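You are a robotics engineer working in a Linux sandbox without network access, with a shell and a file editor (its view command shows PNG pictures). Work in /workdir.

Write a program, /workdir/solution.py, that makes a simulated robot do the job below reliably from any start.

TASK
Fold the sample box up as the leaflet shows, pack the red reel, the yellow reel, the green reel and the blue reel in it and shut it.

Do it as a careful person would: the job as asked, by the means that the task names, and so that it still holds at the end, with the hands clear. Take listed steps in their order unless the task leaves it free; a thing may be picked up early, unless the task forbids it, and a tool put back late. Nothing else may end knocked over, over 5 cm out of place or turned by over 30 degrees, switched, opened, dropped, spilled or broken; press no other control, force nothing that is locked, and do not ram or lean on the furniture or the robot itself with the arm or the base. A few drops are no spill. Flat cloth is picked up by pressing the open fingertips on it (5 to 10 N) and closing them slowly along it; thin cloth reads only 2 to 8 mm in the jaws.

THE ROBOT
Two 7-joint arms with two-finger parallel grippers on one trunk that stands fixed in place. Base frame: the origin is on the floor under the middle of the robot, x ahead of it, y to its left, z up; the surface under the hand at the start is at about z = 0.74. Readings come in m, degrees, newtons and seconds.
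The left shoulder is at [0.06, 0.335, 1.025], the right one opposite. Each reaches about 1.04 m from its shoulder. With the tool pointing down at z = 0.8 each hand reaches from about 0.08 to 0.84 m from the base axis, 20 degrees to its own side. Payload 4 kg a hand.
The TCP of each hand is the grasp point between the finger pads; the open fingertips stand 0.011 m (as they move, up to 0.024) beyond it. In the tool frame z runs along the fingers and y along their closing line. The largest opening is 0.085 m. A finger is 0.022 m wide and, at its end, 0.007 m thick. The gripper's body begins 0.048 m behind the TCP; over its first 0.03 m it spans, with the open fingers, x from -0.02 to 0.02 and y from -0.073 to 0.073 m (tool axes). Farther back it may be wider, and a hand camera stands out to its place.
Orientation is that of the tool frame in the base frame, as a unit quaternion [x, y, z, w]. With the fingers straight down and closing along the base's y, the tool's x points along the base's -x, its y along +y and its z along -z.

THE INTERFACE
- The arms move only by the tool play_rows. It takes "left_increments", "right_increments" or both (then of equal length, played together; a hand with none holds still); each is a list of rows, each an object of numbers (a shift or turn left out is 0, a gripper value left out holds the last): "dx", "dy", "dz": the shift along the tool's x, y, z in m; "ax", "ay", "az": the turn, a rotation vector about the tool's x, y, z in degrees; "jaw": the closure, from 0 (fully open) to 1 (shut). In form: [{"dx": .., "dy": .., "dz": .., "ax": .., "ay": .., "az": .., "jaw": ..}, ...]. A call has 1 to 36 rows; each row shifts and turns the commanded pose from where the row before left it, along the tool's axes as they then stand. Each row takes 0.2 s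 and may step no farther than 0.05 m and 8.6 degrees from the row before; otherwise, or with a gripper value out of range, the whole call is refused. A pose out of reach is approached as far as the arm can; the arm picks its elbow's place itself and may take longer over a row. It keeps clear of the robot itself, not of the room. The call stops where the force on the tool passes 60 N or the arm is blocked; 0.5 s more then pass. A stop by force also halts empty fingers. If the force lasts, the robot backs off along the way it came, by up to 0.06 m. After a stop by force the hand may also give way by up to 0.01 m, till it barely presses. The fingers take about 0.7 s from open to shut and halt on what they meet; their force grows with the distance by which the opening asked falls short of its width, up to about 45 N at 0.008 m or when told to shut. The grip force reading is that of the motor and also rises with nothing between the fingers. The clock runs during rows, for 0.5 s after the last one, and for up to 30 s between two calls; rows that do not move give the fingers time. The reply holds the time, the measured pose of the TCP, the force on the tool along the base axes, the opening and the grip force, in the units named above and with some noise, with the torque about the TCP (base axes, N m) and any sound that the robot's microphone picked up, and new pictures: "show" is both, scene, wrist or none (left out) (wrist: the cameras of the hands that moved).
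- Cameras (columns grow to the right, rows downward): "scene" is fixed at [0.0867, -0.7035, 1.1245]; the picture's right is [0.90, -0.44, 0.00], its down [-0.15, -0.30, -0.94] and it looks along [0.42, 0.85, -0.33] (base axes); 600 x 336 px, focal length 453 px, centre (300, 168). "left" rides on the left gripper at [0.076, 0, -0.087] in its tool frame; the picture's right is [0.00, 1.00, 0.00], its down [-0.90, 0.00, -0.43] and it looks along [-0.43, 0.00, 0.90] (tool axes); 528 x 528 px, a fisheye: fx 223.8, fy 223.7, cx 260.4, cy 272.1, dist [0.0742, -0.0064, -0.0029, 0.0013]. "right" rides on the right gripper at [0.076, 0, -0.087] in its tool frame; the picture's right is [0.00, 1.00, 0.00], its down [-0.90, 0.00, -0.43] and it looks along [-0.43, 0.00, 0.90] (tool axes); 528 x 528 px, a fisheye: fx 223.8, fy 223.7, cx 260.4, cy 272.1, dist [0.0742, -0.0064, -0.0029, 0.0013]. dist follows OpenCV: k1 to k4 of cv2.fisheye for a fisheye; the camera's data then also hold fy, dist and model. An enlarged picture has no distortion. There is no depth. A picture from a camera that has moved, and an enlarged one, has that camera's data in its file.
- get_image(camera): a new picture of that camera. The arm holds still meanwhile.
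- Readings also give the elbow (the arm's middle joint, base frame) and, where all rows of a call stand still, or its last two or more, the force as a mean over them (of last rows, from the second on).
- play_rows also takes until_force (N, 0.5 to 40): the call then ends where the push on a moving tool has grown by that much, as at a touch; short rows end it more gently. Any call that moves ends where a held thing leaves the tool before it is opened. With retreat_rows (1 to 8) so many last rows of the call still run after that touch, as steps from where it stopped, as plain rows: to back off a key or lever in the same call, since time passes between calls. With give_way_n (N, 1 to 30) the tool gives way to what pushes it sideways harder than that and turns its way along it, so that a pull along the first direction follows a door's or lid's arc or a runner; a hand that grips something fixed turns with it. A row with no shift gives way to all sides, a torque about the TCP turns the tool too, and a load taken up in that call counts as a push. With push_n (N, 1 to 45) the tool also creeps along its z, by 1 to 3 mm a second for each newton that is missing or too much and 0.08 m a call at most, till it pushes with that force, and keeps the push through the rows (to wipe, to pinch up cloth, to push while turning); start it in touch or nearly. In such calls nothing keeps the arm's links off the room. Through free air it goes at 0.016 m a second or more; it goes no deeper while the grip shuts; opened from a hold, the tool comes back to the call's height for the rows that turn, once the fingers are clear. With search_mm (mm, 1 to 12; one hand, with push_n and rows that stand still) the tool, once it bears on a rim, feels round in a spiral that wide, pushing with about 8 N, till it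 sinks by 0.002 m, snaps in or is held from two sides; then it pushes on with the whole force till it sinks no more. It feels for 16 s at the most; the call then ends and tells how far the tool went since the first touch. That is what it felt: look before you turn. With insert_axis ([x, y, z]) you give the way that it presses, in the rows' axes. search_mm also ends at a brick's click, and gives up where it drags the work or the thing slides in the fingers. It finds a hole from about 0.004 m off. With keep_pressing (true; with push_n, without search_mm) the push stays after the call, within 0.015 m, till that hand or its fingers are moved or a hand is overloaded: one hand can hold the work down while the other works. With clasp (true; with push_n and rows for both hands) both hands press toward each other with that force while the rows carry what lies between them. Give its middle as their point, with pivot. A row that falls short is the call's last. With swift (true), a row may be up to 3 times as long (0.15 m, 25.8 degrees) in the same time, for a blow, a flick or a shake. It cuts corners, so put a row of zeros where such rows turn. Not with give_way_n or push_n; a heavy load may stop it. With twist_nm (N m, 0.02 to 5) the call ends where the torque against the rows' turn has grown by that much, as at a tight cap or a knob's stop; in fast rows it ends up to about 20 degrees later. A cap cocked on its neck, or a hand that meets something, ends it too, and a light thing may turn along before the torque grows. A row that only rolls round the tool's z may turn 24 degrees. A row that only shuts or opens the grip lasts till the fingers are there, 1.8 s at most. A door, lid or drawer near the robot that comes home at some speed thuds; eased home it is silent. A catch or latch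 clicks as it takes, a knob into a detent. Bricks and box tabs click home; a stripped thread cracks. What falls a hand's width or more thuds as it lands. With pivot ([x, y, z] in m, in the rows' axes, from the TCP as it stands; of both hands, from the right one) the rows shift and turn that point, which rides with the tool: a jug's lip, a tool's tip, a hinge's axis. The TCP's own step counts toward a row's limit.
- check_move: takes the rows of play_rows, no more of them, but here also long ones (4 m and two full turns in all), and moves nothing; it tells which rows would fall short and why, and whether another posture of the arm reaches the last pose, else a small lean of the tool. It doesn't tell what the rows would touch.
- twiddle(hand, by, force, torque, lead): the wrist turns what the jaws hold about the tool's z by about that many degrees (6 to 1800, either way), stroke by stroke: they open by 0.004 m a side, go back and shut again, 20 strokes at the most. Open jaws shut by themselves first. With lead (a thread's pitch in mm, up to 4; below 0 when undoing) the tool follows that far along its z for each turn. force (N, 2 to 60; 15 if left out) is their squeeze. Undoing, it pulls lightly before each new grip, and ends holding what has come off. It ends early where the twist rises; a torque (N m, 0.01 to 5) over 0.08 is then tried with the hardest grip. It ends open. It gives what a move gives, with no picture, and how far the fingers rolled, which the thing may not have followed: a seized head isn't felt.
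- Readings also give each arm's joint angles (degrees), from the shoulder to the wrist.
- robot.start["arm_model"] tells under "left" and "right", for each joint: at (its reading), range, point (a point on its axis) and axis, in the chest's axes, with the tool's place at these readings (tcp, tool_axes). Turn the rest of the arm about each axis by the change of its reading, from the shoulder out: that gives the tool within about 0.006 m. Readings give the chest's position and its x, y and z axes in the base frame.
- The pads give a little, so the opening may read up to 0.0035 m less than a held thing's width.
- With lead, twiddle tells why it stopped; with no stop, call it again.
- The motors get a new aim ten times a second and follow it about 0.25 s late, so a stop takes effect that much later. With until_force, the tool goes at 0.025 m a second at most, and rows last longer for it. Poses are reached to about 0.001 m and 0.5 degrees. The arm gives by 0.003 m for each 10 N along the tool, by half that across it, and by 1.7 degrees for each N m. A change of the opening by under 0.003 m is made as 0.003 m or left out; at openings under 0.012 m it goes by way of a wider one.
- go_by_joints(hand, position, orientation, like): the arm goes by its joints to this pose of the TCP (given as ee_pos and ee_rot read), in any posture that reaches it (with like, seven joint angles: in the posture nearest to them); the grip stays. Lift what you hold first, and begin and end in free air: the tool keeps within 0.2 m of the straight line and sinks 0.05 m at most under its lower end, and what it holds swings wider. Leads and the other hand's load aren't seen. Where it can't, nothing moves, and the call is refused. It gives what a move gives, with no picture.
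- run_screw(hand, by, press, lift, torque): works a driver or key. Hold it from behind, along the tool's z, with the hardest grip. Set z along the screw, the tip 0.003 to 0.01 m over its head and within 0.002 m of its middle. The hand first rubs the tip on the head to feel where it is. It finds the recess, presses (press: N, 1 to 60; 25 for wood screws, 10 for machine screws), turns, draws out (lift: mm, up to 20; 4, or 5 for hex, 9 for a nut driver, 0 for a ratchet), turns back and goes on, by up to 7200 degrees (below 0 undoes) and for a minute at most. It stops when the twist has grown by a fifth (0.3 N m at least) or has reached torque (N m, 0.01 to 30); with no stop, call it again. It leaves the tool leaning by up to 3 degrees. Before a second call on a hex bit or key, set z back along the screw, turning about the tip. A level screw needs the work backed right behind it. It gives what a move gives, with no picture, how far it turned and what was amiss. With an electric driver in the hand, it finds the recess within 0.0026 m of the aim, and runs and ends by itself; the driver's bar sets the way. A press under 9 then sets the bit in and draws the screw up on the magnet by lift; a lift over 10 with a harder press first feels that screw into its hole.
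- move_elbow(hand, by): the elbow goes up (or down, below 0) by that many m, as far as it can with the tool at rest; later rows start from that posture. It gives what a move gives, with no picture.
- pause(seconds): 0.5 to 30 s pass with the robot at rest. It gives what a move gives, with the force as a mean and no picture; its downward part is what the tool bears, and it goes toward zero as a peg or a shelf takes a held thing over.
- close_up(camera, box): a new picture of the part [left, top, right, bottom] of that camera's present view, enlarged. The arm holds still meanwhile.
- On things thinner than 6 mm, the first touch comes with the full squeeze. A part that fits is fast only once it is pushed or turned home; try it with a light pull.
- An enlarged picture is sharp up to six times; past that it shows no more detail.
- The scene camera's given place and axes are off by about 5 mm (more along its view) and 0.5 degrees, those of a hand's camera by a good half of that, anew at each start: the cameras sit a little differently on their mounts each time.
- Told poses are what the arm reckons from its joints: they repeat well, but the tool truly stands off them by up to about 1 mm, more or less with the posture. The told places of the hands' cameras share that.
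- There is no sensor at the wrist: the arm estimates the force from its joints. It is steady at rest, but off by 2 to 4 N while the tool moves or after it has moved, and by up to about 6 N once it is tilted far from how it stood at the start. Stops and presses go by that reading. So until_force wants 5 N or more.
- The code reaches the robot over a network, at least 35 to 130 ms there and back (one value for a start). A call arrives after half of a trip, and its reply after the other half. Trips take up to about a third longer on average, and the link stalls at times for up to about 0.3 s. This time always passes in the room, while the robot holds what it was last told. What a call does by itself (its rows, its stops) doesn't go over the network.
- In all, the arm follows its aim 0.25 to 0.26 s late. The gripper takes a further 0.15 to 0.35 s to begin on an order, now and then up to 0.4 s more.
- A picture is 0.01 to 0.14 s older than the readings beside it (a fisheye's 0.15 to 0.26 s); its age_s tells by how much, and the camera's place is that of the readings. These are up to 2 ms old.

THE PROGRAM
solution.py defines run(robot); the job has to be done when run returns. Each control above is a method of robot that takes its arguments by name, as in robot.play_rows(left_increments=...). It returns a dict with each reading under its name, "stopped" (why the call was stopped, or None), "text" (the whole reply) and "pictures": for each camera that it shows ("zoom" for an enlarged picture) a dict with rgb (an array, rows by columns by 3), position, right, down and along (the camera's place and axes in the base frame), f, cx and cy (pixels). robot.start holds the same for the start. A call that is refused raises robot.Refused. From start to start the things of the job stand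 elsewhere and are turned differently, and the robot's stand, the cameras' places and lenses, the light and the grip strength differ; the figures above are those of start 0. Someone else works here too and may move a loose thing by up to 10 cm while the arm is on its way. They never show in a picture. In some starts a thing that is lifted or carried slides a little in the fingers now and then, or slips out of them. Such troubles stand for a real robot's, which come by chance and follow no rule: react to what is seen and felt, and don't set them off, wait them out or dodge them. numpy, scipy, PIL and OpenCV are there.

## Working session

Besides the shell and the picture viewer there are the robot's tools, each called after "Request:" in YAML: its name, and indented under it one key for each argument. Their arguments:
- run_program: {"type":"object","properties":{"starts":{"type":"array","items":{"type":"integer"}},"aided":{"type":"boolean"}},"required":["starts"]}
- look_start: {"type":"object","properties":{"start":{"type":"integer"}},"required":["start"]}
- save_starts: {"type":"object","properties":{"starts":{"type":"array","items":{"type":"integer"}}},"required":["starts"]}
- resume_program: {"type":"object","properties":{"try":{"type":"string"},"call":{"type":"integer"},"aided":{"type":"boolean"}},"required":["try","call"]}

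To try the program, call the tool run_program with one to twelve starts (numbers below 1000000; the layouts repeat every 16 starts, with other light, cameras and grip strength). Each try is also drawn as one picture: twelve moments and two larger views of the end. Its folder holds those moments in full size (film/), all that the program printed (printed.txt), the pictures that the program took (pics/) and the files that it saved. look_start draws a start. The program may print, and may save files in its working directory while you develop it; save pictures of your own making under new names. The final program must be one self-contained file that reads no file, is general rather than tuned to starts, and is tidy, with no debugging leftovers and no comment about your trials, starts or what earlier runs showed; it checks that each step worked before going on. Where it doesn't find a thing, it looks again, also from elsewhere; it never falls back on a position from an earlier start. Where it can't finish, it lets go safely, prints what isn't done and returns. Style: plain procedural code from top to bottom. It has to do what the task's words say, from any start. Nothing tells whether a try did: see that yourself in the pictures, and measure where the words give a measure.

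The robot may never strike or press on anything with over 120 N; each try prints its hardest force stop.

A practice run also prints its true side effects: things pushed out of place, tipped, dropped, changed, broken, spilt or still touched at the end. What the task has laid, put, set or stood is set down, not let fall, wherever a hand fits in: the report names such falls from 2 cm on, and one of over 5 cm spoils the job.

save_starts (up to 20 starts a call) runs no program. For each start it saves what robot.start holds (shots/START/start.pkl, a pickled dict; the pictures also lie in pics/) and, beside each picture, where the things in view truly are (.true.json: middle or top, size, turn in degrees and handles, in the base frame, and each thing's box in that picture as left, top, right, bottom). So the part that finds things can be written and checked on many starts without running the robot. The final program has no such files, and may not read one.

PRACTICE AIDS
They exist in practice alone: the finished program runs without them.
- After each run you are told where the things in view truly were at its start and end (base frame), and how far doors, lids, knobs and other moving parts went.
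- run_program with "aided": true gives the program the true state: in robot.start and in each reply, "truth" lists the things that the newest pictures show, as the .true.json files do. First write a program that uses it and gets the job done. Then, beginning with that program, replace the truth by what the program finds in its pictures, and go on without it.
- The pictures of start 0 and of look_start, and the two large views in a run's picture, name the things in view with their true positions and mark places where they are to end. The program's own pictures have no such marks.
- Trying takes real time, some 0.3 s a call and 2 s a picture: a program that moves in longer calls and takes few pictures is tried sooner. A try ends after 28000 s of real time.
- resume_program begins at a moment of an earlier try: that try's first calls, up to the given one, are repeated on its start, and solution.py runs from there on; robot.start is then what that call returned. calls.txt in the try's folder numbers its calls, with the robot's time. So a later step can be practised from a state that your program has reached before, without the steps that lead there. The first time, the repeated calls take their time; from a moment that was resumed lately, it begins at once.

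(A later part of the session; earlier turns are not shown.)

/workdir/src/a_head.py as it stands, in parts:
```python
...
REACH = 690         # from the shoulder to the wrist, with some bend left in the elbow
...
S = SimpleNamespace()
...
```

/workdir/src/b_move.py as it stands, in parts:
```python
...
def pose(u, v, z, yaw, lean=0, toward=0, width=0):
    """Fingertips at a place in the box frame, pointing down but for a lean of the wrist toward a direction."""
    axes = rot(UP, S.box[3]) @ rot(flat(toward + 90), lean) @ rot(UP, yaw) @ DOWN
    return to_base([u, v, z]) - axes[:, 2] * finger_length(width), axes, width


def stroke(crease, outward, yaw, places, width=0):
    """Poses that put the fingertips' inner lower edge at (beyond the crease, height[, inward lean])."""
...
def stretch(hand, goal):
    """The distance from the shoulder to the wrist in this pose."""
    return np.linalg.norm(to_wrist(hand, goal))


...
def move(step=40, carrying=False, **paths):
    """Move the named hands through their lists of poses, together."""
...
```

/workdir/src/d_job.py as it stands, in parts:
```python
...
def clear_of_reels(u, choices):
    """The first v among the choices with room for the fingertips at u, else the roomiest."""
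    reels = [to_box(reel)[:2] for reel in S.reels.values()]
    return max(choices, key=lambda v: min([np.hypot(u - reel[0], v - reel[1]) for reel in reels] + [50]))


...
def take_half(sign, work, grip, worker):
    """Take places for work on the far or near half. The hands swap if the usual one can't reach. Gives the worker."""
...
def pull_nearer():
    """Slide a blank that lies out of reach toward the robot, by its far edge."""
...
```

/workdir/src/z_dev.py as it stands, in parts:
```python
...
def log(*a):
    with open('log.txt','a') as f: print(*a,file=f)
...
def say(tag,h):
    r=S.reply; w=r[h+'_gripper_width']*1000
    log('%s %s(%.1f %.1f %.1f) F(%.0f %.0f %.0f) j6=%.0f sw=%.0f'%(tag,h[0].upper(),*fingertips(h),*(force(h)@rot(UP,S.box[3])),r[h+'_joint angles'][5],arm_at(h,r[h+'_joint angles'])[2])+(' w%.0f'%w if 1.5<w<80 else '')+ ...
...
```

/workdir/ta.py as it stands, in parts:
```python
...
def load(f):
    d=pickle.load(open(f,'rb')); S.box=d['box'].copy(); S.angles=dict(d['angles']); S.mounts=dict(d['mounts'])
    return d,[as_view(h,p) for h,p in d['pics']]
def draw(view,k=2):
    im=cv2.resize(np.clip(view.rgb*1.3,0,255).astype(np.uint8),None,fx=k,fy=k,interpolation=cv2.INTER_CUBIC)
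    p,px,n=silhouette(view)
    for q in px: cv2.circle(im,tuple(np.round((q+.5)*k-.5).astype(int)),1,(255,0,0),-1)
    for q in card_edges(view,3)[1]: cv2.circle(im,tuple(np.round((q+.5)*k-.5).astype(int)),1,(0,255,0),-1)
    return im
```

Request:
run_program:
  starts: [12,1,13]
  aided: true

```text
start 12: the program ran to its end; ended at 601 s after 215 calls; force stops 0; side effects: none; picture: runs/059_start12/film.png
truly, at the start (base frame, m): sample box middle [0.612, 0.008, 0.741], turned -9.0 degrees; red reel middle [0.818, 0.15, 0.751], turned 110.0 degrees; sample box inside top [0.612, 0.009, 0.743], turned -9.0 degrees; yellow reel middle [0.853, 0.01, 0.751], turned 96.0 degrees; green reel middle [0.812, -0.179, 0.751], turned 160.0 degrees; blue reel middle [0.806, -0.075, 0.751], turned -112.0 degrees; alcohol bottle middle [0.575, -0.295, 0.783], turned -90.0 degrees; sample box inner wall middle [0.586, -0.16, 0.741], turned to 0.0 degrees (shut 90.0, open 0.0); sample box wall top middle [0.59, -0.134, 0.741], turned to -0.0 degrees (shut 90.0, open 0.0); grease pot middle [0.51, -0.329, 0.763], turned -90.0 degrees; sample box left front ear middle [0.485, -0.091, 0.741], turned to -0.0 degrees (shut 90.0, open 0.0); sample box front wall middle [0.594, -0.107, 0.741], turned to -0.0 degrees (shut 90.0, open 0.0); needle case middle [0.575, -0.365, 0.775], turned -90.0 degrees; sample box left back ear middle [0.521, 0.139, 0.741], turned to 0.0 degrees (shut 90.0, open 0.0); sample box left lid wing middle [0.548, 0.25, 0.741], turned to 0.0 degrees (shut 90.0, open 0.0); nozzle tube middle [0.51, -0.401, 0.77], turned -90.0 degrees
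truly, at the end (base frame, m): sample box middle [0.539, 0.021, 0.741], turned -11.0 degrees; red reel middle [0.818, 0.15, 0.751], turned 110.0 degrees; sample box inside top [0.54, 0.022, 0.743], turned -11.0 degrees; yellow reel middle [0.853, 0.01, 0.751], turned 96.0 degrees; green reel middle [0.812, -0.179, 0.751], turned 160.0 degrees; blue reel middle [0.806, -0.075, 0.751], turned -112.0 degrees; alcohol bottle middle [0.575, -0.295, 0.783], turned -90.0 degrees; grease pot middle [0.51, -0.329, 0.763], turned -90.0 degrees; sample box right side middle [0.648, 0.0, 0.742], turned to 0.1 degrees (shut 90.0, open 0.0); needle case middle [0.575, -0.365, 0.775], turned -90.0 degrees; nozzle tube middle [0.51, -0.401, 0.77], turned -90.0 degrees; sample box right back ear middle [0.669, 0.113, 0.742], turned to 0.2 degrees (shut 90.0, open 0.0); sample box right front ear middle [0.626, -0.115, 0.742], turned to 0.0 degrees (shut 90.0, open 0.0); sample box inner wall middle [0.508, -0.146, 0.742], turned to -0.0 degrees (shut 90.0, open 0.0); sample box back wall middle [0.561, 0.134, 0.742], turned to 0.0 degrees (shut 90.0, open 0.0); sample box front wall middle [0.518, -0.093, 0.742], turned to 0.0 degrees (shut 90.0, open 0.0)
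truly, parts that move: sample box inner wall turns from 90 (shut) to 0 (open) degrees: 0 at the start, 0 to 0 on the way, -0 at the end; sample box wall top turns from 90 (shut) to 0 (open) degrees: -0 at the start, -0 to -0 on the way, -0 at the end; sample box left front ear turns from 90 (shut) to 0 (open) degrees: -0 at the start, -49.2 to 147.6 on the way, 87.2 at the end; sample box front wall turns from 90 (shut) to 0 (open) degrees: -0 at the start, -0 to -0 on the way, 0 at the end; sample box left back ear turns from 90 (shut) to 0 (open) degrees: 0 at the start, -49.2 to 144.8 on the way, 85.5 at the end; sample box left lid wing turns from 90 (shut) to 0 (open) degrees: 0 at the start, 0 to 0 on the way, 0 at the end; sample box lid turns from 90 (shut) to 0 (open) degrees: 0 at the start, -0.1 to 0 on the way, -0.1 at the end; sample box right lid wing turns from 90 (shut) to 0 (open) degrees: 0 at the start, 0 to 0 on the way, 0 at the end
Stopped: a step kept failing. Not done: fold the ears in; lock the front wall; fold the lid's wings and flap; raise the back wall; pack the reels; shut the lid

start 1: the program ran to its end; ended at 1088 s after 427 calls; force stops 0; side effects: none; picture: runs/059_start1/film.png
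truly, at the start (base frame, m): sample box middle [0.427, 0.02, 0.741], turned -11.0 degrees; red reel middle [0.677, 0.248, 0.751], turned 167.0 degrees; sample box inside top [0.427, 0.021, 0.743], turned -11.0 degrees; yellow reel middle [0.658, 0.148, 0.751], turned -145.0 degrees; green reel middle [0.641, 0.023, 0.751], turned -56.0 degrees; blue reel middle [0.652, -0.066, 0.751], turned 68.0 degrees; sample box right front ear middle [0.513, -0.116, 0.741], turned to -0.0 degrees (shut 90.0, open 0.0); sample box right lid wing middle [0.569, 0.226, 0.741], turned to 0.0 degrees (shut 90.0, open 0.0); sample box lid middle [0.469, 0.242, 0.741], turned to 0.0 degrees (shut 90.0, open 0.0); sample box lid flap middle [0.489, 0.346, 0.741], turned to 0.0 degrees (shut 90.0, open 0.0); sample box front wall middle [0.405, -0.094, 0.741], turned to -0.0 degrees (shut 90.0, open 0.0); sample box wall top middle [0.4, -0.121, 0.741], turned to -0.0 degrees (shut 90.0, open 0.0); sample box right side middle [0.536, -0.001, 0.741], turned to 0.0 degrees (shut 90.0, open 0.0); sample box inner wall middle [0.395, -0.147, 0.741], turned to 0.0 degrees (shut 90.0, open 0.0); sample box right back ear middle [0.557, 0.112, 0.741], turned to 0.0 degrees (shut 90.0, open 0.0); sample box back wall middle [0.449, 0.134, 0.741], turned to -0.0 degrees (shut 90.0, open 0.0)
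truly, at the end (base frame, m): sample box middle [0.413, -0.046, 0.741], turned -11.0 degrees; sample box inside top [0.413, -0.045, 0.743], turned -11.0 degrees; alcohol bottle middle [0.375, -0.295, 0.783], turned -90.0 degrees; sample box left lid wing middle [0.335, -0.027, 0.769], turned to 95.5 degrees (shut 90.0, open 0.0); sample box lid middle [0.414, -0.039, 0.788], turned to 93.4 degrees (shut 90.0, open 0.0); sample box left side middle [0.328, -0.029, 0.766], turned to 90.1 degrees (shut 90.0, open 0.0); needle case middle [0.375, -0.365, 0.775], turned -90.0 degrees; sample box back wall middle [0.431, 0.045, 0.766], turned to 87.5 degrees (shut 90.0, open 0.0); sample box wall top middle [0.395, -0.133, 0.79], turned to 89.7 degrees (shut 90.0, open 0.0); grease pot middle [0.31, -0.329, 0.763], turned -90.0 degrees; sample box front wall middle [0.395, -0.136, 0.766], turned to 89.4 degrees (shut 90.0, open 0.0); oil dropper middle [0.375, -0.43, 0.779], turned -90.0 degrees; sample box lid flap middle [0.397, -0.125, 0.767], turned to 86.3 degrees (shut 90.0, open 0.0); sample box inner wall middle [0.396, -0.129, 0.766], turned to 89.4 degrees (shut 90.0, open 0.0); sample box right lid wing middle [0.492, -0.058, 0.77], turned to 96.1 degrees (shut 90.0, open 0.0); nozzle tube middle [0.31, -0.401, 0.77], turned -90.0 degrees
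truly, parts that move: sample box right front ear turns from 90 (shut) to 0 (open) degrees: -0 at the start, -64.7 to 147.2 on the way, 89.6 at the end; sample box right lid wing turns from 90 (shut) to 0 (open) degrees: 0 at the start, 0 to 161 on the way, 96.1 at the end; sample box lid turns from 90 (shut) to 0 (open) degrees: 0 at the start, -1.1 to 93.4 on the way, 93.4 at the end; sample box lid flap turns from 90 (shut) to 0 (open) degrees: 0 at the start, 0 to 128.3 on the way, 86.3 at the end; sample box front wall turns from 90 (shut) to 0 (open) degrees: -0 at the start, -0 to 90.6 on the way, 89.4 at the end; sample box wall top turns from 90 (shut) to 0 (open) degrees: -0 at the start, -0 to 98.4 on the way, 89.7 at the end; sample box right side turns from 90 (shut) to 0 (open) degrees: 0 at the start, 0 to 156.6 on the way, 90.4 at the end; sample box inner wall turns from 90 (shut) to 0 (open) degrees: 0 at the start, 0 to 109 on the way, 89.4 at the end
setback: the box was not seen
setback: the yellow reel is not where it was
The box is folded, packed and shut.

start 13: the program ran to its end; ended at 948 s after 382 calls; force stops 0; side effects: none; picture: runs/059_start13/film.png
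truly, at the start (base frame, m): sample box middle [0.357, -0.071, 0.741], turned -11.0 degrees; red reel middle [0.63, 0.213, 0.751], turned 51.0 degrees; sample box inside top [0.358, -0.069, 0.743], turned -11.0 degrees; yellow reel middle [0.615, 0.057, 0.751], turned -60.0 degrees; green reel middle [0.518, 0.276, 0.751], turned 33.0 degrees; blue reel middle [0.633, -0.039, 0.751], turned 104.0 degrees; sample box right lid wing middle [0.5, 0.135, 0.741], turned to 0.0 degrees (shut 90.0, open 0.0); sample box lid flap middle [0.42, 0.255, 0.741], turned to 0.0 degrees (shut 90.0, open 0.0); sample box lid middle [0.4, 0.151, 0.741], turned to 0.0 degrees (shut 90.0, open 0.0); sample box right front ear middle [0.444, -0.207, 0.741], turned to -0.0 degrees (shut 90.0, open 0.0); sample box right back ear middle [0.488, 0.021, 0.741], turned to 0.0 degrees (shut 90.0, open 0.0); sample box right side middle [0.466, -0.092, 0.741], turned to 0.0 degrees (shut 90.0, open 0.0); sample box left lid wing middle [0.302, 0.173, 0.741], turned to 0.0 degrees (shut 90.0, open 0.0); sample box front wall middle [0.335, -0.185, 0.741], turned to -0.0 degrees (shut 90.0, open 0.0); sample box back wall middle [0.379, 0.043, 0.741], turned to -0.0 degrees (shut 90.0, open 0.0); sample box wall top middle [0.33, -0.212, 0.741], turned to -0.0 degrees (shut 90.0, open 0.0)
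truly, at the end (base frame, m): sample box middle [0.354, -0.058, 0.741], turned -9.0 degrees; sample box inside top [0.354, -0.056, 0.743], turned -9.0 degrees; sample box left lid wing middle [0.275, -0.041, 0.769], turned to 94.6 degrees (shut 90.0, open 0.0); sample box lid middle [0.355, -0.051, 0.788], turned to 93.6 degrees (shut 90.0, open 0.0); alcohol bottle middle [0.325, -0.345, 0.783], turned -90.0 degrees; sample box left side middle [0.269, -0.044, 0.766], turned to 89.9 degrees (shut 90.0, open 0.0); sample box back wall middle [0.369, 0.034, 0.766], turned to 87.5 degrees (shut 90.0, open 0.0); sample box wall top middle [0.34, -0.145, 0.789], turned to 90.6 degrees (shut 90.0, open 0.0); needle case middle [0.325, -0.415, 0.775], turned -90.0 degrees; sample box front wall middle [0.34, -0.149, 0.766], turned to 89.4 degrees (shut 90.0, open 0.0); grease pot middle [0.26, -0.379, 0.763], turned -90.0 degrees; sample box inner wall middle [0.341, -0.142, 0.766], turned to 88.5 degrees (shut 90.0, open 0.0); sample box lid flap middle [0.342, -0.137, 0.767], turned to 86.1 degrees (shut 90.0, open 0.0); sample box right lid wing middle [0.434, -0.066, 0.769], turned to 96.1 degrees (shut 90.0, open 0.0); sample box right side middle [0.439, -0.072, 0.766], turned to 90.9 degrees (shut 90.0, open 0.0); oil dropper middle [0.325, -0.48, 0.779], turned -90.0 degrees
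truly, parts that move: sample box right lid wing turns from 90 (shut) to 0 (open) degrees: 0 at the start, 0 to 161.2 on the way, 96.1 at the end; sample box lid flap turns from 90 (shut) to 0 (open) degrees: 0 at the start, 0 to 126.7 on the way, 86.1 at the end; sample box lid turns from 90 (shut) to 0 (open) degrees: 0 at the start, -1.3 to 93.6 on the way, 93.6 at the end; sample box right front ear turns from 90 (shut) to 0 (open) degrees: -0 at the start, -68.4 to 146.2 on the way, 89.6 at the end; sample box right back ear turns from 90 (shut) to 0 (open) degrees: 0 at the start, -68.3 to 145.6 on the way, 89.5 at the end; sample box right side turns from 90 (shut) to 0 (open) degrees: 0 at the start, 0 to 157.6 on the way, 90.9 at the end; sample box left lid wing turns from 90 (shut) to 0 (open) degrees: 0 at the start, 0 to 158.6 on the way, 94.6 at the end; sample box front wall turns from 90 (shut) to 0 (open) degrees: -0 at the start, -0 to 90.5 on the way, 89.4 at the end
setback: the reel is not in the fingers
The box is folded, packed and shut.
```

```bash
cd /workdir && cat runs/059_start12/log.txt
```

```text
== survey t=0
survey fit 955/961 0.22 err(0.5 -0.1 -0.0)   box(612 8 741 -9)
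   reels r(181 171)e(-0.1 -1.1) b(203 -52)e(-1.5 -0.6) y(235 39)e(-2.4 -0.7) g(225 -154)e(-1.5 -0.1)
== fold_sides t=26
look fit 391/396 0.42 err(0.4 -0.7 -0.0)  
pulled L(82.4 75.4 64.6) F(-1 1 -3) j6=41 sw=21 box(542 20 742 -10)
look fit 322/357 0.70 err(1.2 0.3 -0.1)  
press L(-45.0 -36.0 3.9) F(-2 3 40) j6=38 sw=23
crack R(118.4 -34.8 27.5) F(0 -1 0) j6=71 sw=30
   reached 151 aimed 151
bend151 R(69.4 -34.8 18.8) F(-0 -0 2) j6=64 sw=28
 rel R(121.2 -34.8 74.6) F(1 -1 0) j6=77 sw=31
look fit 245/425 0.56 err(-0.0 0.4 -0.4)  
press R(45.2 0.1 2.5) F(-2 -3 39) j6=72 sw=32
crack L(-132.7 1.2 30.0) F(-23 4 10) j6=48 sw=28 box(544 20 741 -10) NS=40
   reached 141 aimed 151
   reached 148 aimed 161
   reached 151 aimed 164
bend151 L(-68.3 -0.5 19.8) F(-9 3 15) j6=51 sw=30 NFE=-31 NBE=-31 NS=148
 rel L(-121.7 0.1 74.7) F(-1 0 -0) j6=52 sw=29 NFE=-25 NBE=-25 NS=90
inspect fit 99/146 0.32 err(1.1 -0.3 -0.5) FS:107/0 NS:89/90  box(542 21 742 -10)
== fold_ears t=124
look fit 308/484 0.64 err(0.8 -0.2 -0.6)  
press R(46.0 -0.8 2.6) F(-2 -2 40) j6=74 sw=40
ear L(-54.6 65.8 14.5) F(-0 2 -1) j6=49 sw=29 NBE=145 NS=87
 rel L(-60.3 114.6 80.8) F(1 0 -1) j6=55 sw=30 NBE=86
look fit 330/474 0.58 err(0.4 -0.1 -0.5)  
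press R(-44.6 -0.4 3.2) F(0 -3 40) j6=46 sw=25
ear L(54.5 65.7 14.1) F(-2 1 0) j6=62 sw=33
 rel L(59.5 114.2 80.3) F(-1 1 -0) j6=69 sw=33
look fit 273/416 0.74 err(0.8 -0.7 -0.6)  
press L(45.4 -0.3 3.5) F(-2 1 42) j6=74 sw=36
ear R(-56.2 -65.8 14.5) F(1 -2 0) j6=51 sw=30 NFE=148
 rel R(-59.7 -114.0 80.5) F(-0 -1 -0) j6=55 sw=30 NFE=87
upright R(-111.1 0.3 81.1) F(1 -1 -1) j6=60 sw=31 NS=91
look fit 307/435 0.78 err(1.0 -0.3 0.3)  
press L(-45.2 -0.8 4.0) F(-5 3 40) j6=37 sw=25
ear R(55.0 -65.6 13.9) F(1 -1 -1) j6=60 sw=31
 rel R(60.0 -114.1 80.5) F(0 -1 -0) j6=64 sw=30
upright R(111.3 -0.3 80.6) F(0 -2 -1) j6=80 sw=34
inspect fit 117/161 0.33 err(1.3 0.9 0.4) FS:108/0 NS:89/91 FFE:89/0 FBE:-5/0 NFE:90/87 NBE:86/86 
look fit 316/452 0.88 err(0.6 -0.1 0.4)  
press R(-44.1 0.4 3.2) F(-1 -3 41) j6=48 sw=28
ear L(56.6 62.8 14.0) F(-1 2 0) j6=60 sw=26
 rel L(60.2 114.1 80.0) F(-0 1 -2) j6=66 sw=27
upright L(111.5 -0.2 80.2) F(-1 1 -2) j6=79 sw=29
inspect fit 110/170 0.30 err(0.4 0.6 0.3) FS:108/0 NS:91/91 FFE:89/0 FBE:-4/0 NFE:89/87 NBE:87/86 
look fit 325/450 0.67 err(0.2 0.2 0.4)  
press R(-44.3 0.8 3.1) F(-0 -5 40) j6=48 sw=28
ear L(58.7 60.8 14.3) F(-2 1 -0) j6=61 sw=27
 rel L(60.5 113.9 78.9) F(-1 -0 -1) j6=66 sw=27
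upright L(111.9 -0.0 79.7) F(-1 1 -3) j6=79 sw=28
inspect fit 114/149 0.41 err(1.4 -0.2 0.3) FS:107/0 NS:89/91 FFE:85/0 FBE:-4/0 NFE:90/87 NBE:86/86  box(540 21 741 -11)
look fit 319/450 0.67 err(0.7 0.2 0.4)  
press R(-44.5 -0.3 3.2) F(-2 -4 40) j6=47 sw=27
ear L(61.9 59.9 13.6) F(-1 0 -0) j6=61 sw=26
 rel L(59.6 114.4 78.9) F(-1 1 0) j6=66 sw=27
upright L(112.2 -0.0 80.4) F(-1 0 -2) j6=80 sw=29
inspect fit 114/156 0.30 err(1.3 -0.2 0.3) FS:107/0 NS:89/91 FFE:86/0 FBE:-5/0 NFE:89/87 NBE:86/86 
look fit 314/446 0.89 err(0.7 -0.1 0.3)  
press R(-44.4 -0.7 3.0) F(2 -4 40) j6=47 sw=27
ear L(63.5 56.6 14.3) F(-2 1 -0) j6=61 sw=27
 rel L(59.1 113.9 79.9) F(-1 1 -1) j6=66 sw=27
upright L(111.9 -1.0 79.9) F(-2 2 -2) j6=80 sw=29
inspect fit 114/157 0.26 err(0.9 -0.3 0.2) FS:107/0 NS:89/91 FFE:89/0 FBE:-3/0 NFE:90/87 NBE:86/86 
UNFINISHED a step kept failing
```

```bash
cd /workdir && cat runs/059_start1/log.txt
```

```text
== survey t=0
survey fit 957/964 0.35 err(-0.2 -0.7 0.2)   box(427 20 741 -11)
   reels r(202 270)e(-0.8 -1.9) y(202 169)e(-1.3 -0.9) b(236 -42)e(-0.9 -0.8) g(209 42)e(-0.6 -1.5)
== fold_sides t=26
look fit 392/396 0.54 err(0.0 -1.0 0.3)  
press L(-44.7 -0.3 3.9) F(-1 1 41) j6=33 sw=25
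crack R(131.1 -0.1 34.3) F(15 0 7) j6=61 sw=34 FS=46
   reached 138 aimed 151
   reached 145 aimed 164
   reached 150 aimed 169
bend151 R(69.5 0.3 19.5) F(4 -6 20) j6=56 sw=33 FFE=-30 FS=147 FBE=-30
 rel R(122.3 -0.6 75.2) F(1 -0 3) j6=67 sw=35 FFE=-33 FS=93 FBE=-33
look fit 395/433 0.64 err(0.2 -0.4 0.1)  
press R(45.6 -0.2 3.2) F(-3 -1 43) j6=58 sw=37
crack L(-133.3 1.5 31.2) F(-26 2 13) j6=42 sw=31 NS=40
   reached 141 aimed 151
   reached 148 aimed 161
   reached 151 aimed 163
bend151 L(-68.5 -0.7 19.2) F(-7 -0 14) j6=44 sw=33 NBE=-35 NS=149 NFE=-35
 rel L(-121.8 0.6 75.4) F(-1 -1 -0) j6=48 sw=31 NBE=-27 NS=91 NFE=-27
inspect fit 155/188 0.24 err(-0.3 -1.1 -0.3) FS:92/93 NS:90/91 
== fold_ears t=119
look fit 386/475 0.76 err(0.3 -0.3 -0.4)  
press R(45.1 0.8 3.3) F(-2 -5 47) j6=61 sw=43
ear L(-55.8 65.6 15.5) F(-0 1 -1) j6=40 sw=29 NBE=146 NS=87
 rel L(-60.0 113.5 80.3) F(-2 -0 -2) j6=47 sw=30 NBE=88 NS=85
look fit 412/469 0.82 err(-0.2 -0.7 -0.3)  
press R(-44.9 0.7 3.7) F(0 -5 40) j6=42 sw=26
ear L(55.3 65.4 14.3) F(-1 -1 -0) j6=50 sw=31 FS=88 FBE=147
 rel L(59.5 113.9 79.6) F(-1 -1 -1) j6=58 sw=32 FS=86 FBE=87
look fit 382/426 1.04 err(-0.7 -0.0 -0.3)  
press L(45.6 0.4 3.4) F(-3 1 41) j6=60 sw=36
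ear R(-55.6 -65.8 13.9) F(3 -1 2) j6=42 sw=29 NS=88 NFE=146
 rel R(-59.1 -114.3 79.6) F(2 -1 1) j6=47 sw=29 NS=86 NFE=87
upright R(-111.1 0.0 79.8) F(1 -1 2) j6=53 sw=31 NS=91
look fit 389/416 0.96 err(0.4 0.1 -0.4)  
press L(-45.7 -0.9 4.1) F(-4 1 41) j6=32 sw=24
ear R(56.2 -65.6 13.7) F(-2 -2 1) j6=50 sw=34 FFE=147
 rel R(60.0 -113.9 80.5) F(2 -1 1) j6=55 sw=33 FFE=87
upright R(112.0 -0.2 80.2) F(0 -1 2) j6=68 sw=38 FS=92
inspect fit 202/203 0.21 err(0.4 -0.4 -0.3) FS:91/92 NS:90/91 FFE:89/87 FBE:86/86 NFE:90/87 NBE:85/87 
== fold_front_wall t=308
look fit 290/299 0.50 err(0.1 -0.1 -0.3)  
press L(-0.3 45.0 6.5) F(-4 -1 44) j6=27 sw=8
crack R(0.0 -191.9 34.0) F(-1 -10 4) j6=41 sw=29 FW=2 WT=22 IW=17
up R(-0.2 -113.1 91.2) F(1 -4 4) j6=53 sw=33 FFE=89 FW=72 WT=15 IW=10 NFE=89
roll R(0.1 -62.9 61.1) F(1 -2 7) j6=53 sw=34 FW=90 WT=61 IW=16
inside L(0.0 0.0 F-1 44) R(0.6 -53.4 50.5) F(-0 -2 6) j6=52 sw=34 WT=82 IW=12
inside L(0.0 -0.1 F-1 44) R(0.7 -51.7 44.8) F(1 -1 7) j6=52 sw=34 WT=93
inside L(-0.0 -0.1 F-1 44) R(1.0 -50.7 39.0) F(-0 -2 10) j6=51 sw=33 WT=98 IW=17
inside L(-0.0 -0.1 F-0 44) R(0.6 -50.1 29.1) F(-1 1 8) j6=49 sw=33 IW=34
inside L(-0.0 -0.1 F-1 44) R(0.8 -49.3 18.9) F(-1 2 7) j6=48 sw=33 IW=45
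inside L(-0.0 0.0 F-1 44) R(0.7 -47.7 3.9) F(2 3 3) j6=46 sw=34 IW=51
inside L(-0.1 -0.1 F-1 44) R(-0.0 -53.9 2.7) F(3 9 0) j6=46 sw=33 FW=89 WT=97 IW=60
inside L(-0.3 0.0 F-1 44) R(-0.4 -56.2 3.1) F(2 14 -1) j6=45 sw=33 IW=63
inside L(-2.0 0.2 F-3 43) R(-0.7 -61.6 5.2) F(0 12 2) j6=45 sw=33 WT=85 IW=79
inside L(-2.2 0.2 F-4 42) R(-0.5 -65.6 6.4) F(-1 11 0) j6=47 sw=33 box(426 18 741 -12) WT=77 IW=92
inside L(-2.3 0.2 F-6 42) R(-0.4 -69.6 8.2) F(2 11 2) j6=52 sw=33 WT=72 IW=101
inside L(-2.4 0.2 F-7 42) R(-0.4 -74.0 9.1) F(2 12 -1) j6=55 sw=33 WT=70 IW=109
inside L(-2.6 0.2 F-9 42) R(-0.6 -75.2 9.4) F(1 16 -6) j6=54 sw=33 WT=71
inside L(-2.4 0.3 F-10 41) R(-0.6 -75.1 9.8) F(0 10 -3) j6=55 sw=33
   #t358 ['heard: click, click']
inside L(-2.4 0.3 F-12 41) R(-0.3 -75.1 6.6) F(-1 8 7) j6=55 sw=33 WT=80 IW=100
inside L(-2.3 0.4 F-13 41) R(-0.0 -74.8 4.9) F(-0 2 4) j6=56 sw=33
inside L(-2.0 0.5 F-14 40) R(1.0 -73.2 4.4) F(-1 -3 3) j6=56 sw=33
inside L(-1.7 0.2 F-15 41) R(0.9 -59.3 8.2) F(-1 -1 2) j6=46 sw=33
inside L(-1.1 0.2 F-14 41) R(0.2 -88.7 54.3) F(2 -1 4) j6=50 sw=33
inside L(-0.9 0.2 F-14 40) R(0.7 -86.1 50.3) F(-3 -5 29) j6=49 sw=33 box(426 20 741 -12) FW=91 WT=90 IW=89
inside L(0.3 0.1 F-12 41) R(0.1 -87.4 80.1) F(-0 0 1) j6=53 sw=33
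shape fit 194/197 0.80 err(-0.3 -2.4 -0.4) FW:90/89 WT:90/90 IW:90/89  box(427 22 741 -11)
== fold_lid_parts t=400
look fit 123/134 0.49 err(0.7 -1.8 -0.8)  
look fit 422/435 0.87 err(-0.2 0.0 0.3)   box(413 -48 741 -12)
press R(-49.8 205.3 3.7) F(0 -6 41) j6=57 sw=31
crack L(119.8 205.9 29.8) F(14 1 5) j6=56 sw=34 FWG=47
   reached 155 aimed 160
   reached 161 aimed 165
bend160 L(67.0 204.7 11.9) F(-1 -0 4) j6=50 sw=33 FWG=160
 rel L(116.8 204.9 74.5) F(-2 -1 -1) j6=63 sw=35 FWG=96
look fit 459/467 0.90 err(-0.2 -0.9 -0.2)  
press L(50.2 204.7 3.5) F(-5 -2 42) j6=58 sw=35
crack R(-124.4 204.8 23.7) F(-16 -4 5) j6=61 sw=37 NWG=37
   reached 152 aimed 160
   reached 161 aimed 168
bend160 R(-65.8 205.8 12.4) F(0 1 6) j6=62 sw=36 NWG=160
 rel R(-116.9 205.3 75.0) F(-1 -2 3) j6=67 sw=36 NWG=96
look fit 212/224 0.74 err(-0.4 -0.9 -0.4)  
press R(0.3 205.7 4.6) F(-2 -5 43) j6=34 sw=-8
crack L(0.2 341.6 23.9) F(-1 4 2) j6=41 sw=26 FLAP=67
   reached 124 aimed 127
   reached 127 aimed 130
bend127 L(-0.3 307.8 24.7) F(-1 3 0) j6=41 sw=26 FLAP=128
 rel L(0.1 347.7 74.7) F(-2 -3 -1) j6=48 sw=27 FLAP=76
inspect fit 179/180 0.43 err(1.2 -0.1 -0.1) FWG:95/96 NWG:94/96 FLAP:77/76 
== fold_back_wall t=573
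look fit 337/367 0.62 err(-0.7 -0.6 -0.5)  
press R(-35.0 0.1 3.6) F(-1 -5 34) j6=37 sw=25
pinch L(80.7 208.6 11.3) F(-1 -1 0) j6=33 sw=46 w3
swing L(80.5 142.8 107.2) F(-2 3 -6) j6=80 sw=18 w3 BW=59
open L(75.0 183.5 142.0) F(-2 -1 -2) j6=58 sw=24 w30 FS=90 BW=23
inspect fit 266/266 0.42 err(-0.2 -0.9 -0.3) BW:22/23 
look fit 420/440 0.31 err(-1.2 -0.6 -0.5)  
press R(-34.8 -0.0 3.8) F(-0 -3 35) j6=36 sw=24
wall up L(0.1 101.0 209.3) F(-1 -1 0) j6=71 sw=28 LID=9 BW=84 NBE=89
 rel L(-0.3 320.2 97.2) F(-2 -2 -2) j6=51 sw=26 LID=-1 BW=32 NBE=88
inspect fit 278/280 0.46 err(-0.4 -1.5 -0.3) BW:31/32 
== pack_reels t=690
   reels r(201 342)e(-0.6 -0.9) y(202 240)e(-1.1 -1.4) g(211 114)e(0.1 -2.1) b(239 29)e(-0.4 -1.6)
   reels r(201 342)e(-0.7 -1.5) y(202 241)e(-1.2 -0.5)
grip red lean2 L(201.8 341.5 3.5) F(-1 -2 0) j6=60 sw=34 w54
carry L(174.9 10.7 32.9) F(-1 0 -1) j6=69 sw=32 w54
look fit 152/231 1.13 err(0.8 -0.3 -0.5)  
carry L(30.0 1.1 66.9) F(-1 -1 -1) j6=58 sw=29 w54
carry L(-0.8 0.5 34.5) F(-2 -2 -1) j6=52 sw=28 w54
carry L(33.5 33.2 6.7) F(-1 -1 -1) j6=49 sw=27 w54
   reels y(202 240)e(-1.1 -1.4) g(211 113)e(0.1 -2.1) b(238 28)e(-0.4 -1.6) r(35 34)e(-0.1 -1.2)
   reels y(202 240)e(-1.7 -0.9)
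grip yellow lean2 L(201.4 239.9 3.6) F(-1 -1 -0) j6=58 sw=30 w54
carry L(175.1 9.3 33.3) F(-2 -0 -1) j6=68 sw=30 w54
look fit 146/211 1.43 err(0.8 -0.1 -0.2)  
carry L(29.3 0.1 67.2) F(-3 -1 -2) j6=57 sw=27 w54
carry L(0.1 -0.5 35.6) F(-2 -1 -1) j6=51 sw=26 w54
carry L(-33.3 33.1 6.9) F(-2 -0 -1) j6=60 sw=48 w54
   reels g(208 115)e(-1.9 -0.5) b(238 29)e(-0.4 -1.6) r(35 34)e(0.1 -0.5) y(-32 35)e(0.1 -1.0)
   reels g(210 114)e(-0.5 -2.1) b(238 29)e(-1.0 -1.6)
grip green lean4 L(209.9 113.8 3.6) F(-1 -1 -1) j6=60 sw=31 w53
carry L(174.6 9.9 33.1) F(-1 -1 -1) j6=64 sw=30 w53
SETBACK the box was not seen
   reels r(35 35)e(-0.9 -0.3) y(-33 35)e(-0.9 -0.8) g(174 11)e(-1.9 -0.3) b(238 30)e(-1.9 -1.3)
   reels r(35 35)e(-0.3 1.2) y(-178 258)e(-99.9 247.2) g(177 9)e(0.2 -1.8) b(238 29)e(-1.3 -1.3)
   reels 
SETBACK the yellow reel is not where it was
   reels r(35 35)e(-0.7 0.5) y(-33 35)e(-0.7 0.0) g(174 10)e(-1.7 -1.0) b(238 30)e(-1.7 -0.5)
   reels r(34 36)e(-1.4 1.3) g(177 9)e(0.6 -1.7) b(239 29)e(-0.9 -1.2)
   reels r(34 36)e(-1.4 1.3) g(177 9)e(0.6 -1.7) b(239 29)e(-0.9 -1.2)
   reels r(36 35)e(-0.6 0.3) y(-32 33)e(-1.4 -2.0)
   reels g(179 12)e(1.6 0.2) b(241 31)e(0.1 -0.8)
grip green lean0 R(178.8 12.8 3.2) F(3 -1 3) j6=60 sw=38 w54
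carry R(174.9 9.8 33.1) F(3 -2 1) j6=63 sw=37 w54
look fit 248/263 0.27 err(-0.1 0.5 -0.4)  
carry R(29.5 -0.1 67.0) F(-0 -3 0) j6=54 sw=33 w54
carry R(-0.4 -0.1 35.1) F(-0 -1 0) j6=48 sw=31 w54
carry R(32.5 -33.1 6.6) F(0 -3 2) j6=42 sw=29 w54
   reels r(34 35)e(-0.5 0.6) b(238 30)e(-0.9 -1.2) y(-33 36)e(-0.5 0.1) g(32 -31)e(0.5 -0.9)
   reels b(240 31)e(2.0 -0.6)
grip blue lean11 R(240.3 30.6 5.0) F(0 -2 1) j6=47 sw=31 w53
carry R(175.0 10.2 35.3) F(0 -2 1) j6=42 sw=28 w53
look fit 216/227 0.27 err(0.1 0.4 -0.3)  
carry R(29.8 0.0 68.6) F(1 -1 1) j6=46 sw=26 w53
carry R(-0.0 -0.4 38.9) F(1 -0 2) j6=45 sw=27 w53
carry R(-35.3 -35.2 7.9) F(1 -1 2) j6=55 sw=34 w53
   reels r(36 36)e(1.0 1.1) y(-33 36)e(-0.5 0.6) g(33 -31)e(0.5 -0.4) b(-34 -34)e(-0.5 -0.9)
   reels r(35 34)e(-0.9 -1.5) y(-33 36)e(-0.9 -0.5) g(31 -31)e(-1.4 -1.5) b(-34 -33)e(-0.9 -2.0)
== shut_lid t=1011
look fit 409/417 0.44 err(0.8 -1.2 -0.1)  
press R(0.8 -97.4 47.0) F(-0 -3 20) j6=18 sw=9 w73
wall up L(-0.3 107.6 209.3) F(-1 1 -1) j6=72 sw=30 LID=7
lid55 L(-0.2 9.0 116.3) F(-2 -1 1) j6=64 sw=32 LID=53
   #t1052 ['stopped in row 2 (right hand): the held thing left the tool; the commanded pose is now the measured one']
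guide R(0.1 -86.7 51.1) F(2 -8 6) j6=18 sw=7 w71 LID=70 FLAP=90
lid82 L(0.4 -10.4 67.9) F(-0 0 2) j6=58 sw=32 box(413 -46 741 -11) LID=81 FLAP=105
home L(0.2 -13.2 46.6) F(-4 1 13) j6=56 sw=32 LID=92 FLAP=89
shape fit 255/264 0.54 err(-1.9 -1.7 -0.4) BW:88/88 LID:88/93  LID=93 FLAP=86 FBE=89 BW=88 NBE=89
DONE {'FFE': 89.6, 'FWG': 96.1, 'LID': 93.4, 'FLAP': 86.3, 'FW': 89.4, 'WT': 89.7, 'FS': 90.4, 'IW': 89.4, 'FBE': 89.4, 'BW': 87.5, 'NWG': 95.5, 'NBE': 89.4, 'NS': 90.1, 'NFE': 89.6}
```

```bash
cd /workdir && sed -n '/== pack_reels/,$p' runs/059_start13/log.txt; grep -n "SETBACK\|REFUSED\|posture\|#t" runs/059_start13/log.txt
```

```text
== pack_reels t=654
   reels r(216 327)e(-1.1 -0.1) y(229 172)e(-1.1 1.4) g(95 369)e(-0.1 -0.1) b(264 83)e(-1.1 2.9)
   reels r(216 327)e(-0.6 0.0) y(230 173)e(-0.6 1.5) g(96 369)e(0.4 0.0)
grip red lean6 L(216.4 327.4 3.4) F(-1 0 1) j6=48 sw=32 w53
carry L(174.4 10.4 33.7) F(-0 -1 -1) j6=59 sw=32 w53
look fit 168/230 0.97 err(1.2 -0.0 0.3)  
carry L(29.0 0.5 67.6) F(1 -0 0) j6=55 sw=29 w53
carry L(-0.6 0.3 36.6) F(0 -1 1) j6=51 sw=29 w53
carry L(33.6 33.6 7.5) F(-0 0 0) j6=49 sw=27 w53
   reels y(-51 -85)e(-322.1 -200.0) g(97 367)e(-0.1 -0.1) b(264 80)e(-1.1 2.9) r(34 34)e(-1.1 0.0)
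   reels r(36 34)e(0.4 -0.5) y(-28 -80)e(-298.1 -199.0)
grip yellow lean0 R(-28.1 -80.0 4.2) F(-2 1 1) j6=38 sw=36 w40 box(354 -59 741 -9)
SETBACK the reel is not in the fingers
   reels r(36 33)e(0.0 0.1) b(270 64)e(-2.5 0.1)
   reels r(36 34)e(-1.6 0.3) y(239 158)e(-1.4 1.2) g(111 358)e(-0.4 -0.3) b(271 67)e(-1.4 2.7)
   reels y(240 157)e(-0.3 0.1) b(271 66)e(-1.8 1.6)
grip yellow lean11 L(240.0 156.3 5.3) F(-0 1 2) j6=44 sw=30 w54
carry L(175.1 9.7 35.3) F(-0 -0 0) j6=49 sw=30 w54
look fit 167/268 1.15 err(0.7 -0.3 0.5)  
carry L(29.6 -0.3 68.3) F(2 -1 0) j6=51 sw=28 w54
carry L(-0.7 -0.6 39.8) F(0 -1 0) j6=50 sw=29 w54
carry L(-35.7 35.6 8.4) F(0 -1 0) j6=61 sw=38 w54
   reels r(36 33)e(-0.3 0.2) g(108 357)e(-0.4 -0.3) b(269 66)e(-2.8 1.7) y(-36 37)e(-0.8 1.2)
   reels g(108 359)e(-0.1 1.1)
grip green lean0 L(108.8 358.6 2.6) F(0 -1 2) j6=43 sw=29 w54
carry L(174.9 9.6 32.7) F(-0 -0 -0) j6=66 sw=34 w54
look fit 165/258 1.27 err(1.6 0.3 -0.8)  
carry L(29.3 0.8 67.0) F(0 -0 -0) j6=56 sw=30 w54
carry L(-1.0 -0.2 34.6) F(1 -1 0) j6=49 sw=29 w54
carry L(33.0 -32.7 6.5) F(-0 -2 1) j6=52 sw=30 w54
   reels r(35 35)e(-1.8 2.3) b(270 66)e(-2.8 1.7) y(-37 37)e(-2.3 1.8) g(34 -30)e(-0.3 1.8)
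   reels b(273 65)e(0.4 0.5)
grip blue lean12 R(272.7 65.0 5.2) F(-0 1 -1) j6=44 sw=29 w54
carry R(175.1 9.7 34.8) F(-0 -2 -1) j6=33 sw=23 w54
look fit 227/260 0.57 err(-0.8 -3.5 -0.1)  
carry R(29.7 -0.5 67.5) F(-2 -1 -1) j6=39 sw=22 w54
carry R(0.1 -0.1 39.1) F(-2 -1 -1) j6=39 sw=23 w54
carry R(-35.7 -35.5 8.3) F(-2 1 -1) j6=51 sw=35 w54
   reels r(36 34)e(-0.5 0.5) y(-36 37)e(-1.0 1.5) g(35 -32)e(-0.5 0.0) b(-36 -38)e(0.0 -0.5)
   reels r(36 34)e(-0.4 1.2) y(-36 36)e(-0.9 0.7) g(34 -32)e(-0.4 0.7) b(-36 -38)e(0.1 0.2)
== shut_lid t=874
look fit 379/427 0.64 err(0.3 -0.8 0.1)  
press R(1.0 -97.6 46.9) F(-0 -1 14) j6=28 sw=-2 w72
wall up L(0.1 107.2 209.6) F(1 0 0) j6=70 sw=31 LID=7
lid55 L(-0.4 9.5 116.7) F(1 2 3) j6=62 sw=35 LID=52
   #t912 ['stopped in row 2 (right hand): the held thing left the tool; the commanded pose is now the measured one']
guide R(-0.0 -88.2 51.2) F(0 -9 3) j6=26 sw=-1 w71 FLAP=88 LID=69 BW=90
lid82 L(0.4 -11.2 68.8) F(2 1 5) j6=57 sw=34 FLAP=108 LID=80
home L(0.2 -13.4 46.4) F(-3 -1 15) j6=55 sw=34 FLAP=89 LID=92
shape fit 248/266 0.60 err(1.0 0.4 -1.1) BW:88/88 LID:92/94  FLAP=86 LID=94 FBE=90 BW=88 NBE=89
DONE {'FWG': 96.1, 'FLAP': 86.1, 'LID': 93.6, 'FFE': 89.6, 'FBE': 89.5, 'FS': 90.9, 'NWG': 94.6, 'FW': 89.4, 'BW': 87.5, 'WT': 90.6, 'IW': 88.5, 'NBE': 89.4, 'NS': 89.9, 'NFE': 90.0}
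62:   #t339 ['heard: click, click']
118:SETBACK the reel is not in the fingers
151:   #t912 ['stopped in row 2 (right hand): the held thing left the tool; the commanded pose is now the measured one']
```

```bash
cd /workdir && cat ta.py; cat mont.py; ls runs/059_start12 | head -50; ls runs/059_start12/pics | head -30
```

```text
import pickle,glob,sys
exec(open('src/a_head.py').read()+open('src/c_see.py').read())
from PIL import Image
np.set_printoptions(suppress=True,linewidth=200)
def load(f):
    d=pickle.load(open(f,'rb')); S.box=d['box'].copy(); S.angles=dict(d['angles']); S.mounts=dict(d['mounts'])
    return d,[as_view(h,p) for h,p in d['pics']]
def draw(view,k=2):
    im=cv2.resize(np.clip(view.rgb*1.3,0,255).astype(np.uint8),None,fx=k,fy=k,interpolation=cv2.INTER_CUBIC)
    p,px,n=silhouette(view)
    for q in px: cv2.circle(im,tuple(np.round((q+.5)*k-.5).astype(int)),1,(255,0,0),-1)
    for q in card_edges(view,3)[1]: cv2.circle(im,tuple(np.round((q+.5)*k-.5).astype(int)),1,(0,255,0),-1)
    return im
import sys
from PIL import Image, ImageDraw
def mont(files,out,cols=3,scale=1.0):
    ims=[Image.open(f).convert('RGB') for f in files]
    ims=[i.resize((int(i.width*scale),int(i.height*scale)),Image.LANCZOS) for i in ims]
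    w=max(i.width for i in ims);h=max(i.height for i in ims)
    M=Image.new('RGB',(w*cols,h*((len(ims)+cols-1)//cols)))
    for k,i in enumerate(ims):
        ImageDraw.Draw(i).text((3,3),files[k].split('/')[-1],fill=(255,255,0))
        M.paste(i,((k%cols)*w,(k//cols)*h))
    M.save(out)
if __name__=='__main__':
    mont(sys.argv[4:],sys.argv[1],int(sys.argv[2]),float(sys.argv[3]))
calls.txt
d001_survey.pkl
d002_look.pkl
d003_look.pkl
d004_look.pkl
d005_inspect.pkl
d006_look.pkl
d007_look.pkl
d008_look.pkl
d009_look.pkl
d010_inspect.pkl
d011_look.pkl
d012_inspect.pkl
d013_look.pkl
d014_inspect.pkl
d015_look.pkl
d016_inspect.pkl
d017_look.pkl
d018_inspect.pkl
film
film.png
log.txt
pics
printed.txt
solution.py
state_fold_ears.pkl
state_fold_sides.pkl
state_survey.pkl
000_left.json
000_left.png
000_right.json
000_right.png
000_scene.json
000_scene.png
001_left.json
001_left.png
002_right.json
002_right.png
005_left.json
005_left.png
006_right.json
006_right.png
014_left.json
014_left.png
015_right.json
015_right.png
017_left.json
017_left.png
018_right.json
018_right.png
027_left.json
027_left.png
028_right.json
028_right.png
047_left.json
047_left.png
048_right.json
048_right.png
```

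```bash
cd /workdir && sed -n 1,60p runs/059_start12/calls.txt | cut -c1-200; cat > tx.py <<'E'
exec(open('ta.py').read())
ims=[]
for f in sys.argv[2:]:
    d,vs=load(f)
    for v in vs: ims.append(draw(v,1.2))
n=min(3,len(ims))
while len(ims)%n: ims.append(ims[0]*0)
Image.fromarray(np.vstack([np.hstack(ims[i:i+n]) for i in range(0,len(ims),n)])).save(sys.argv[1])
E
ls runs/059_start1/*.pkl | sed 's/.*\///' | tr '\n' ' '; python tx.py pics/a.png runs/059_start12/d003_look.pkl runs/059_start12/d005_inspect.pkl
```

```text
1 0.1 s get_image
2 0.1 s get_image
3 2.8 s play_rows
4 4.8 s go_by_joints
5 4.9 s get_image
6 4.9 s get_image
7 6.1 s play_rows
8 15.3 s go_by_joints
9 25.0 s go_by_joints
10 25.9 s play_rows
11 26.0 s get_image
12 26.1 s get_image
13 28.7 s play_rows
14 28.8 s get_image
15 28.8 s get_image
16 30.9 s play_rows
17 35.2 s play_rows
18 38.1 s play_rows
19 47.4 s go_by_joints
20 49.0 s play_rows
21 49.0 s get_image
22 49.1 s get_image
23 50.7 s play_rows
24 52.7 s play_rows
25 53.8 s play_rows
26 54.6 s play_rows
27 55.3 s play_rows
28 56.1 s play_rows
29 57.6 s play_rows
30 60.7 s play_rows
31 61.5 s play_rows
32 65.6 s play_rows
33 75.2 s pause
34 77.9 s play_rows
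35 79.3 s play_rows
36 82.7 s play_rows
37 82.8 s get_image
38 82.9 s get_image
39 84.5 s play_rows
40 86.4 s play_rows
41 87.6 s play_rows
42 88.5 s play_rows
43 89.3 s play_rows
44 90.0 s play_rows
45 90.8 s play_rows
46 92.3 s play_rows
47 94.7 s play_rows
48 95.4 s play_rows
49 99.6 s play_rows
50 101.1 s play_rows
51 102.8 s play_rows
52 112.4 s pause
53 115.9 s play_rows
54 117.2 s play_rows
55 120.7 s play_rows
56 123.0 s play_rows
57 124.2 s go_by_joints
58 124.3 s get_image
59 128.0 s play_rows
60 128.0 s get_image
d001_survey.pkl d002_look.pkl d003_look.pkl d004_inspect.pkl d005_look.pkl d006_look.pkl d007_look.pkl d008_look.pkl d009_inspect.pkl d010_look.pkl d011_inspect.pkl d012_look.pkl d013_look.pkl d014_look.pkl d015_look.pkl d016_inspect.pkl d017_look.pkl d018_inspect.pkl d019_look.pkl d020_inspect.pkl d021_reels.pkl d022_reel.pkl d023_look.pkl d024_packed.pkl d025_reel.pkl d026_look.pkl d027_packed.pkl d028_reel.pkl d029_look.pkl d030_inspect.pkl d031_reels.pkl d032_reel.pkl d033_inspect.pkl d034_reels.pkl d035_reels.pkl d036_reels.pkl d037_reel.pkl d038_look.pkl d039_packed.pkl d040_reel.pkl d041_look.pkl d042_packed.pkl d043_inspect.pkl d044_look.pkl d045_inspect.pkl state_fold_back_wall.pkl state_fold_ears.pkl state_fold_front_wall.pkl state_fold_lid_parts.pkl state_fold_sides.pkl state_pack_reels.pkl state_shut_lid.pkl state_survey.pkl 
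```

View /workdir/pics/a.png

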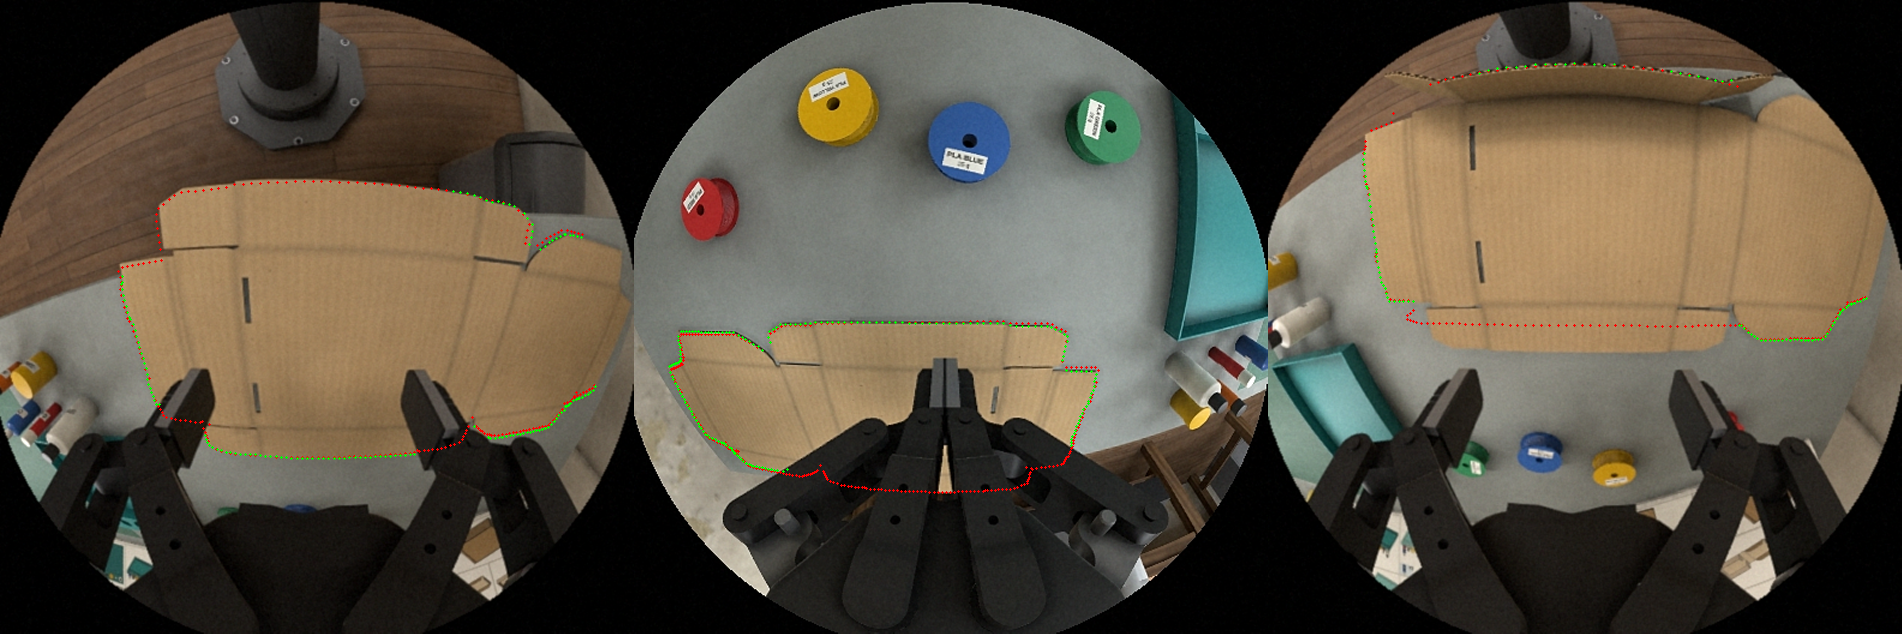

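```bash
cd /workdir && ls runs/059_start12/film; cat > e1.py <<'E'

def fold_sides(attempt):
    pull_nearer()
    sign=1
    choices = sorted((0, -18, 18, -35, 35), key=lambda v: max(stretch("right", pose(151 * sign, v, 0, 0)), REACH - 10))
    v = clear_of_reels(151 * sign, choices)
    hand = take_half(sign, (151 * sign, v), (-45 * sign, v), "right")
    crease=(86.5,v); length=47.5; outward=0; yaw=180
    log(stretch("right", pose(151 * sign, v, 0, 0)), S.reply['right_joint angles'])
    for z in (70,8,3,-0.7):
        move(right=stroke(crease,outward,yaw,[(length+5,z)]*2)); say('z',"right")
    S.robot.get_image(camera='scene'); S.robot.get_image(camera='right');S.robot.get_image(camera='left')
    for b in (0,3,6,9,12,16):
        move(right=stroke(crease,outward,yaw,[(length-b,-0.7-0.9*b/16)]*2)); say('b%d'%b,"right");say('   ',"left")
    S.robot.get_image(camera='scene'); S.robot.get_image(camera='right');S.robot.get_image(camera='left')
    raise SystemExit
E
./mk2 dev from=059_start12:fold_sides extra=e1.py
```

```text
00_0s.png
01_31s.png
02_53s.png
03_89s.png
04_121s.png
05_152s.png
06_202s.png
07_247s.png
08_311s.png
09_404s.png
10_485s.png
11_601s.png
/workdir/runs/059_start12 resume at call [['10', '25.9', 's', 'play_rows'], ['11', '26.0', 's', 'get_image'], ['12', '26.1', 's', 'get_image']]
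```

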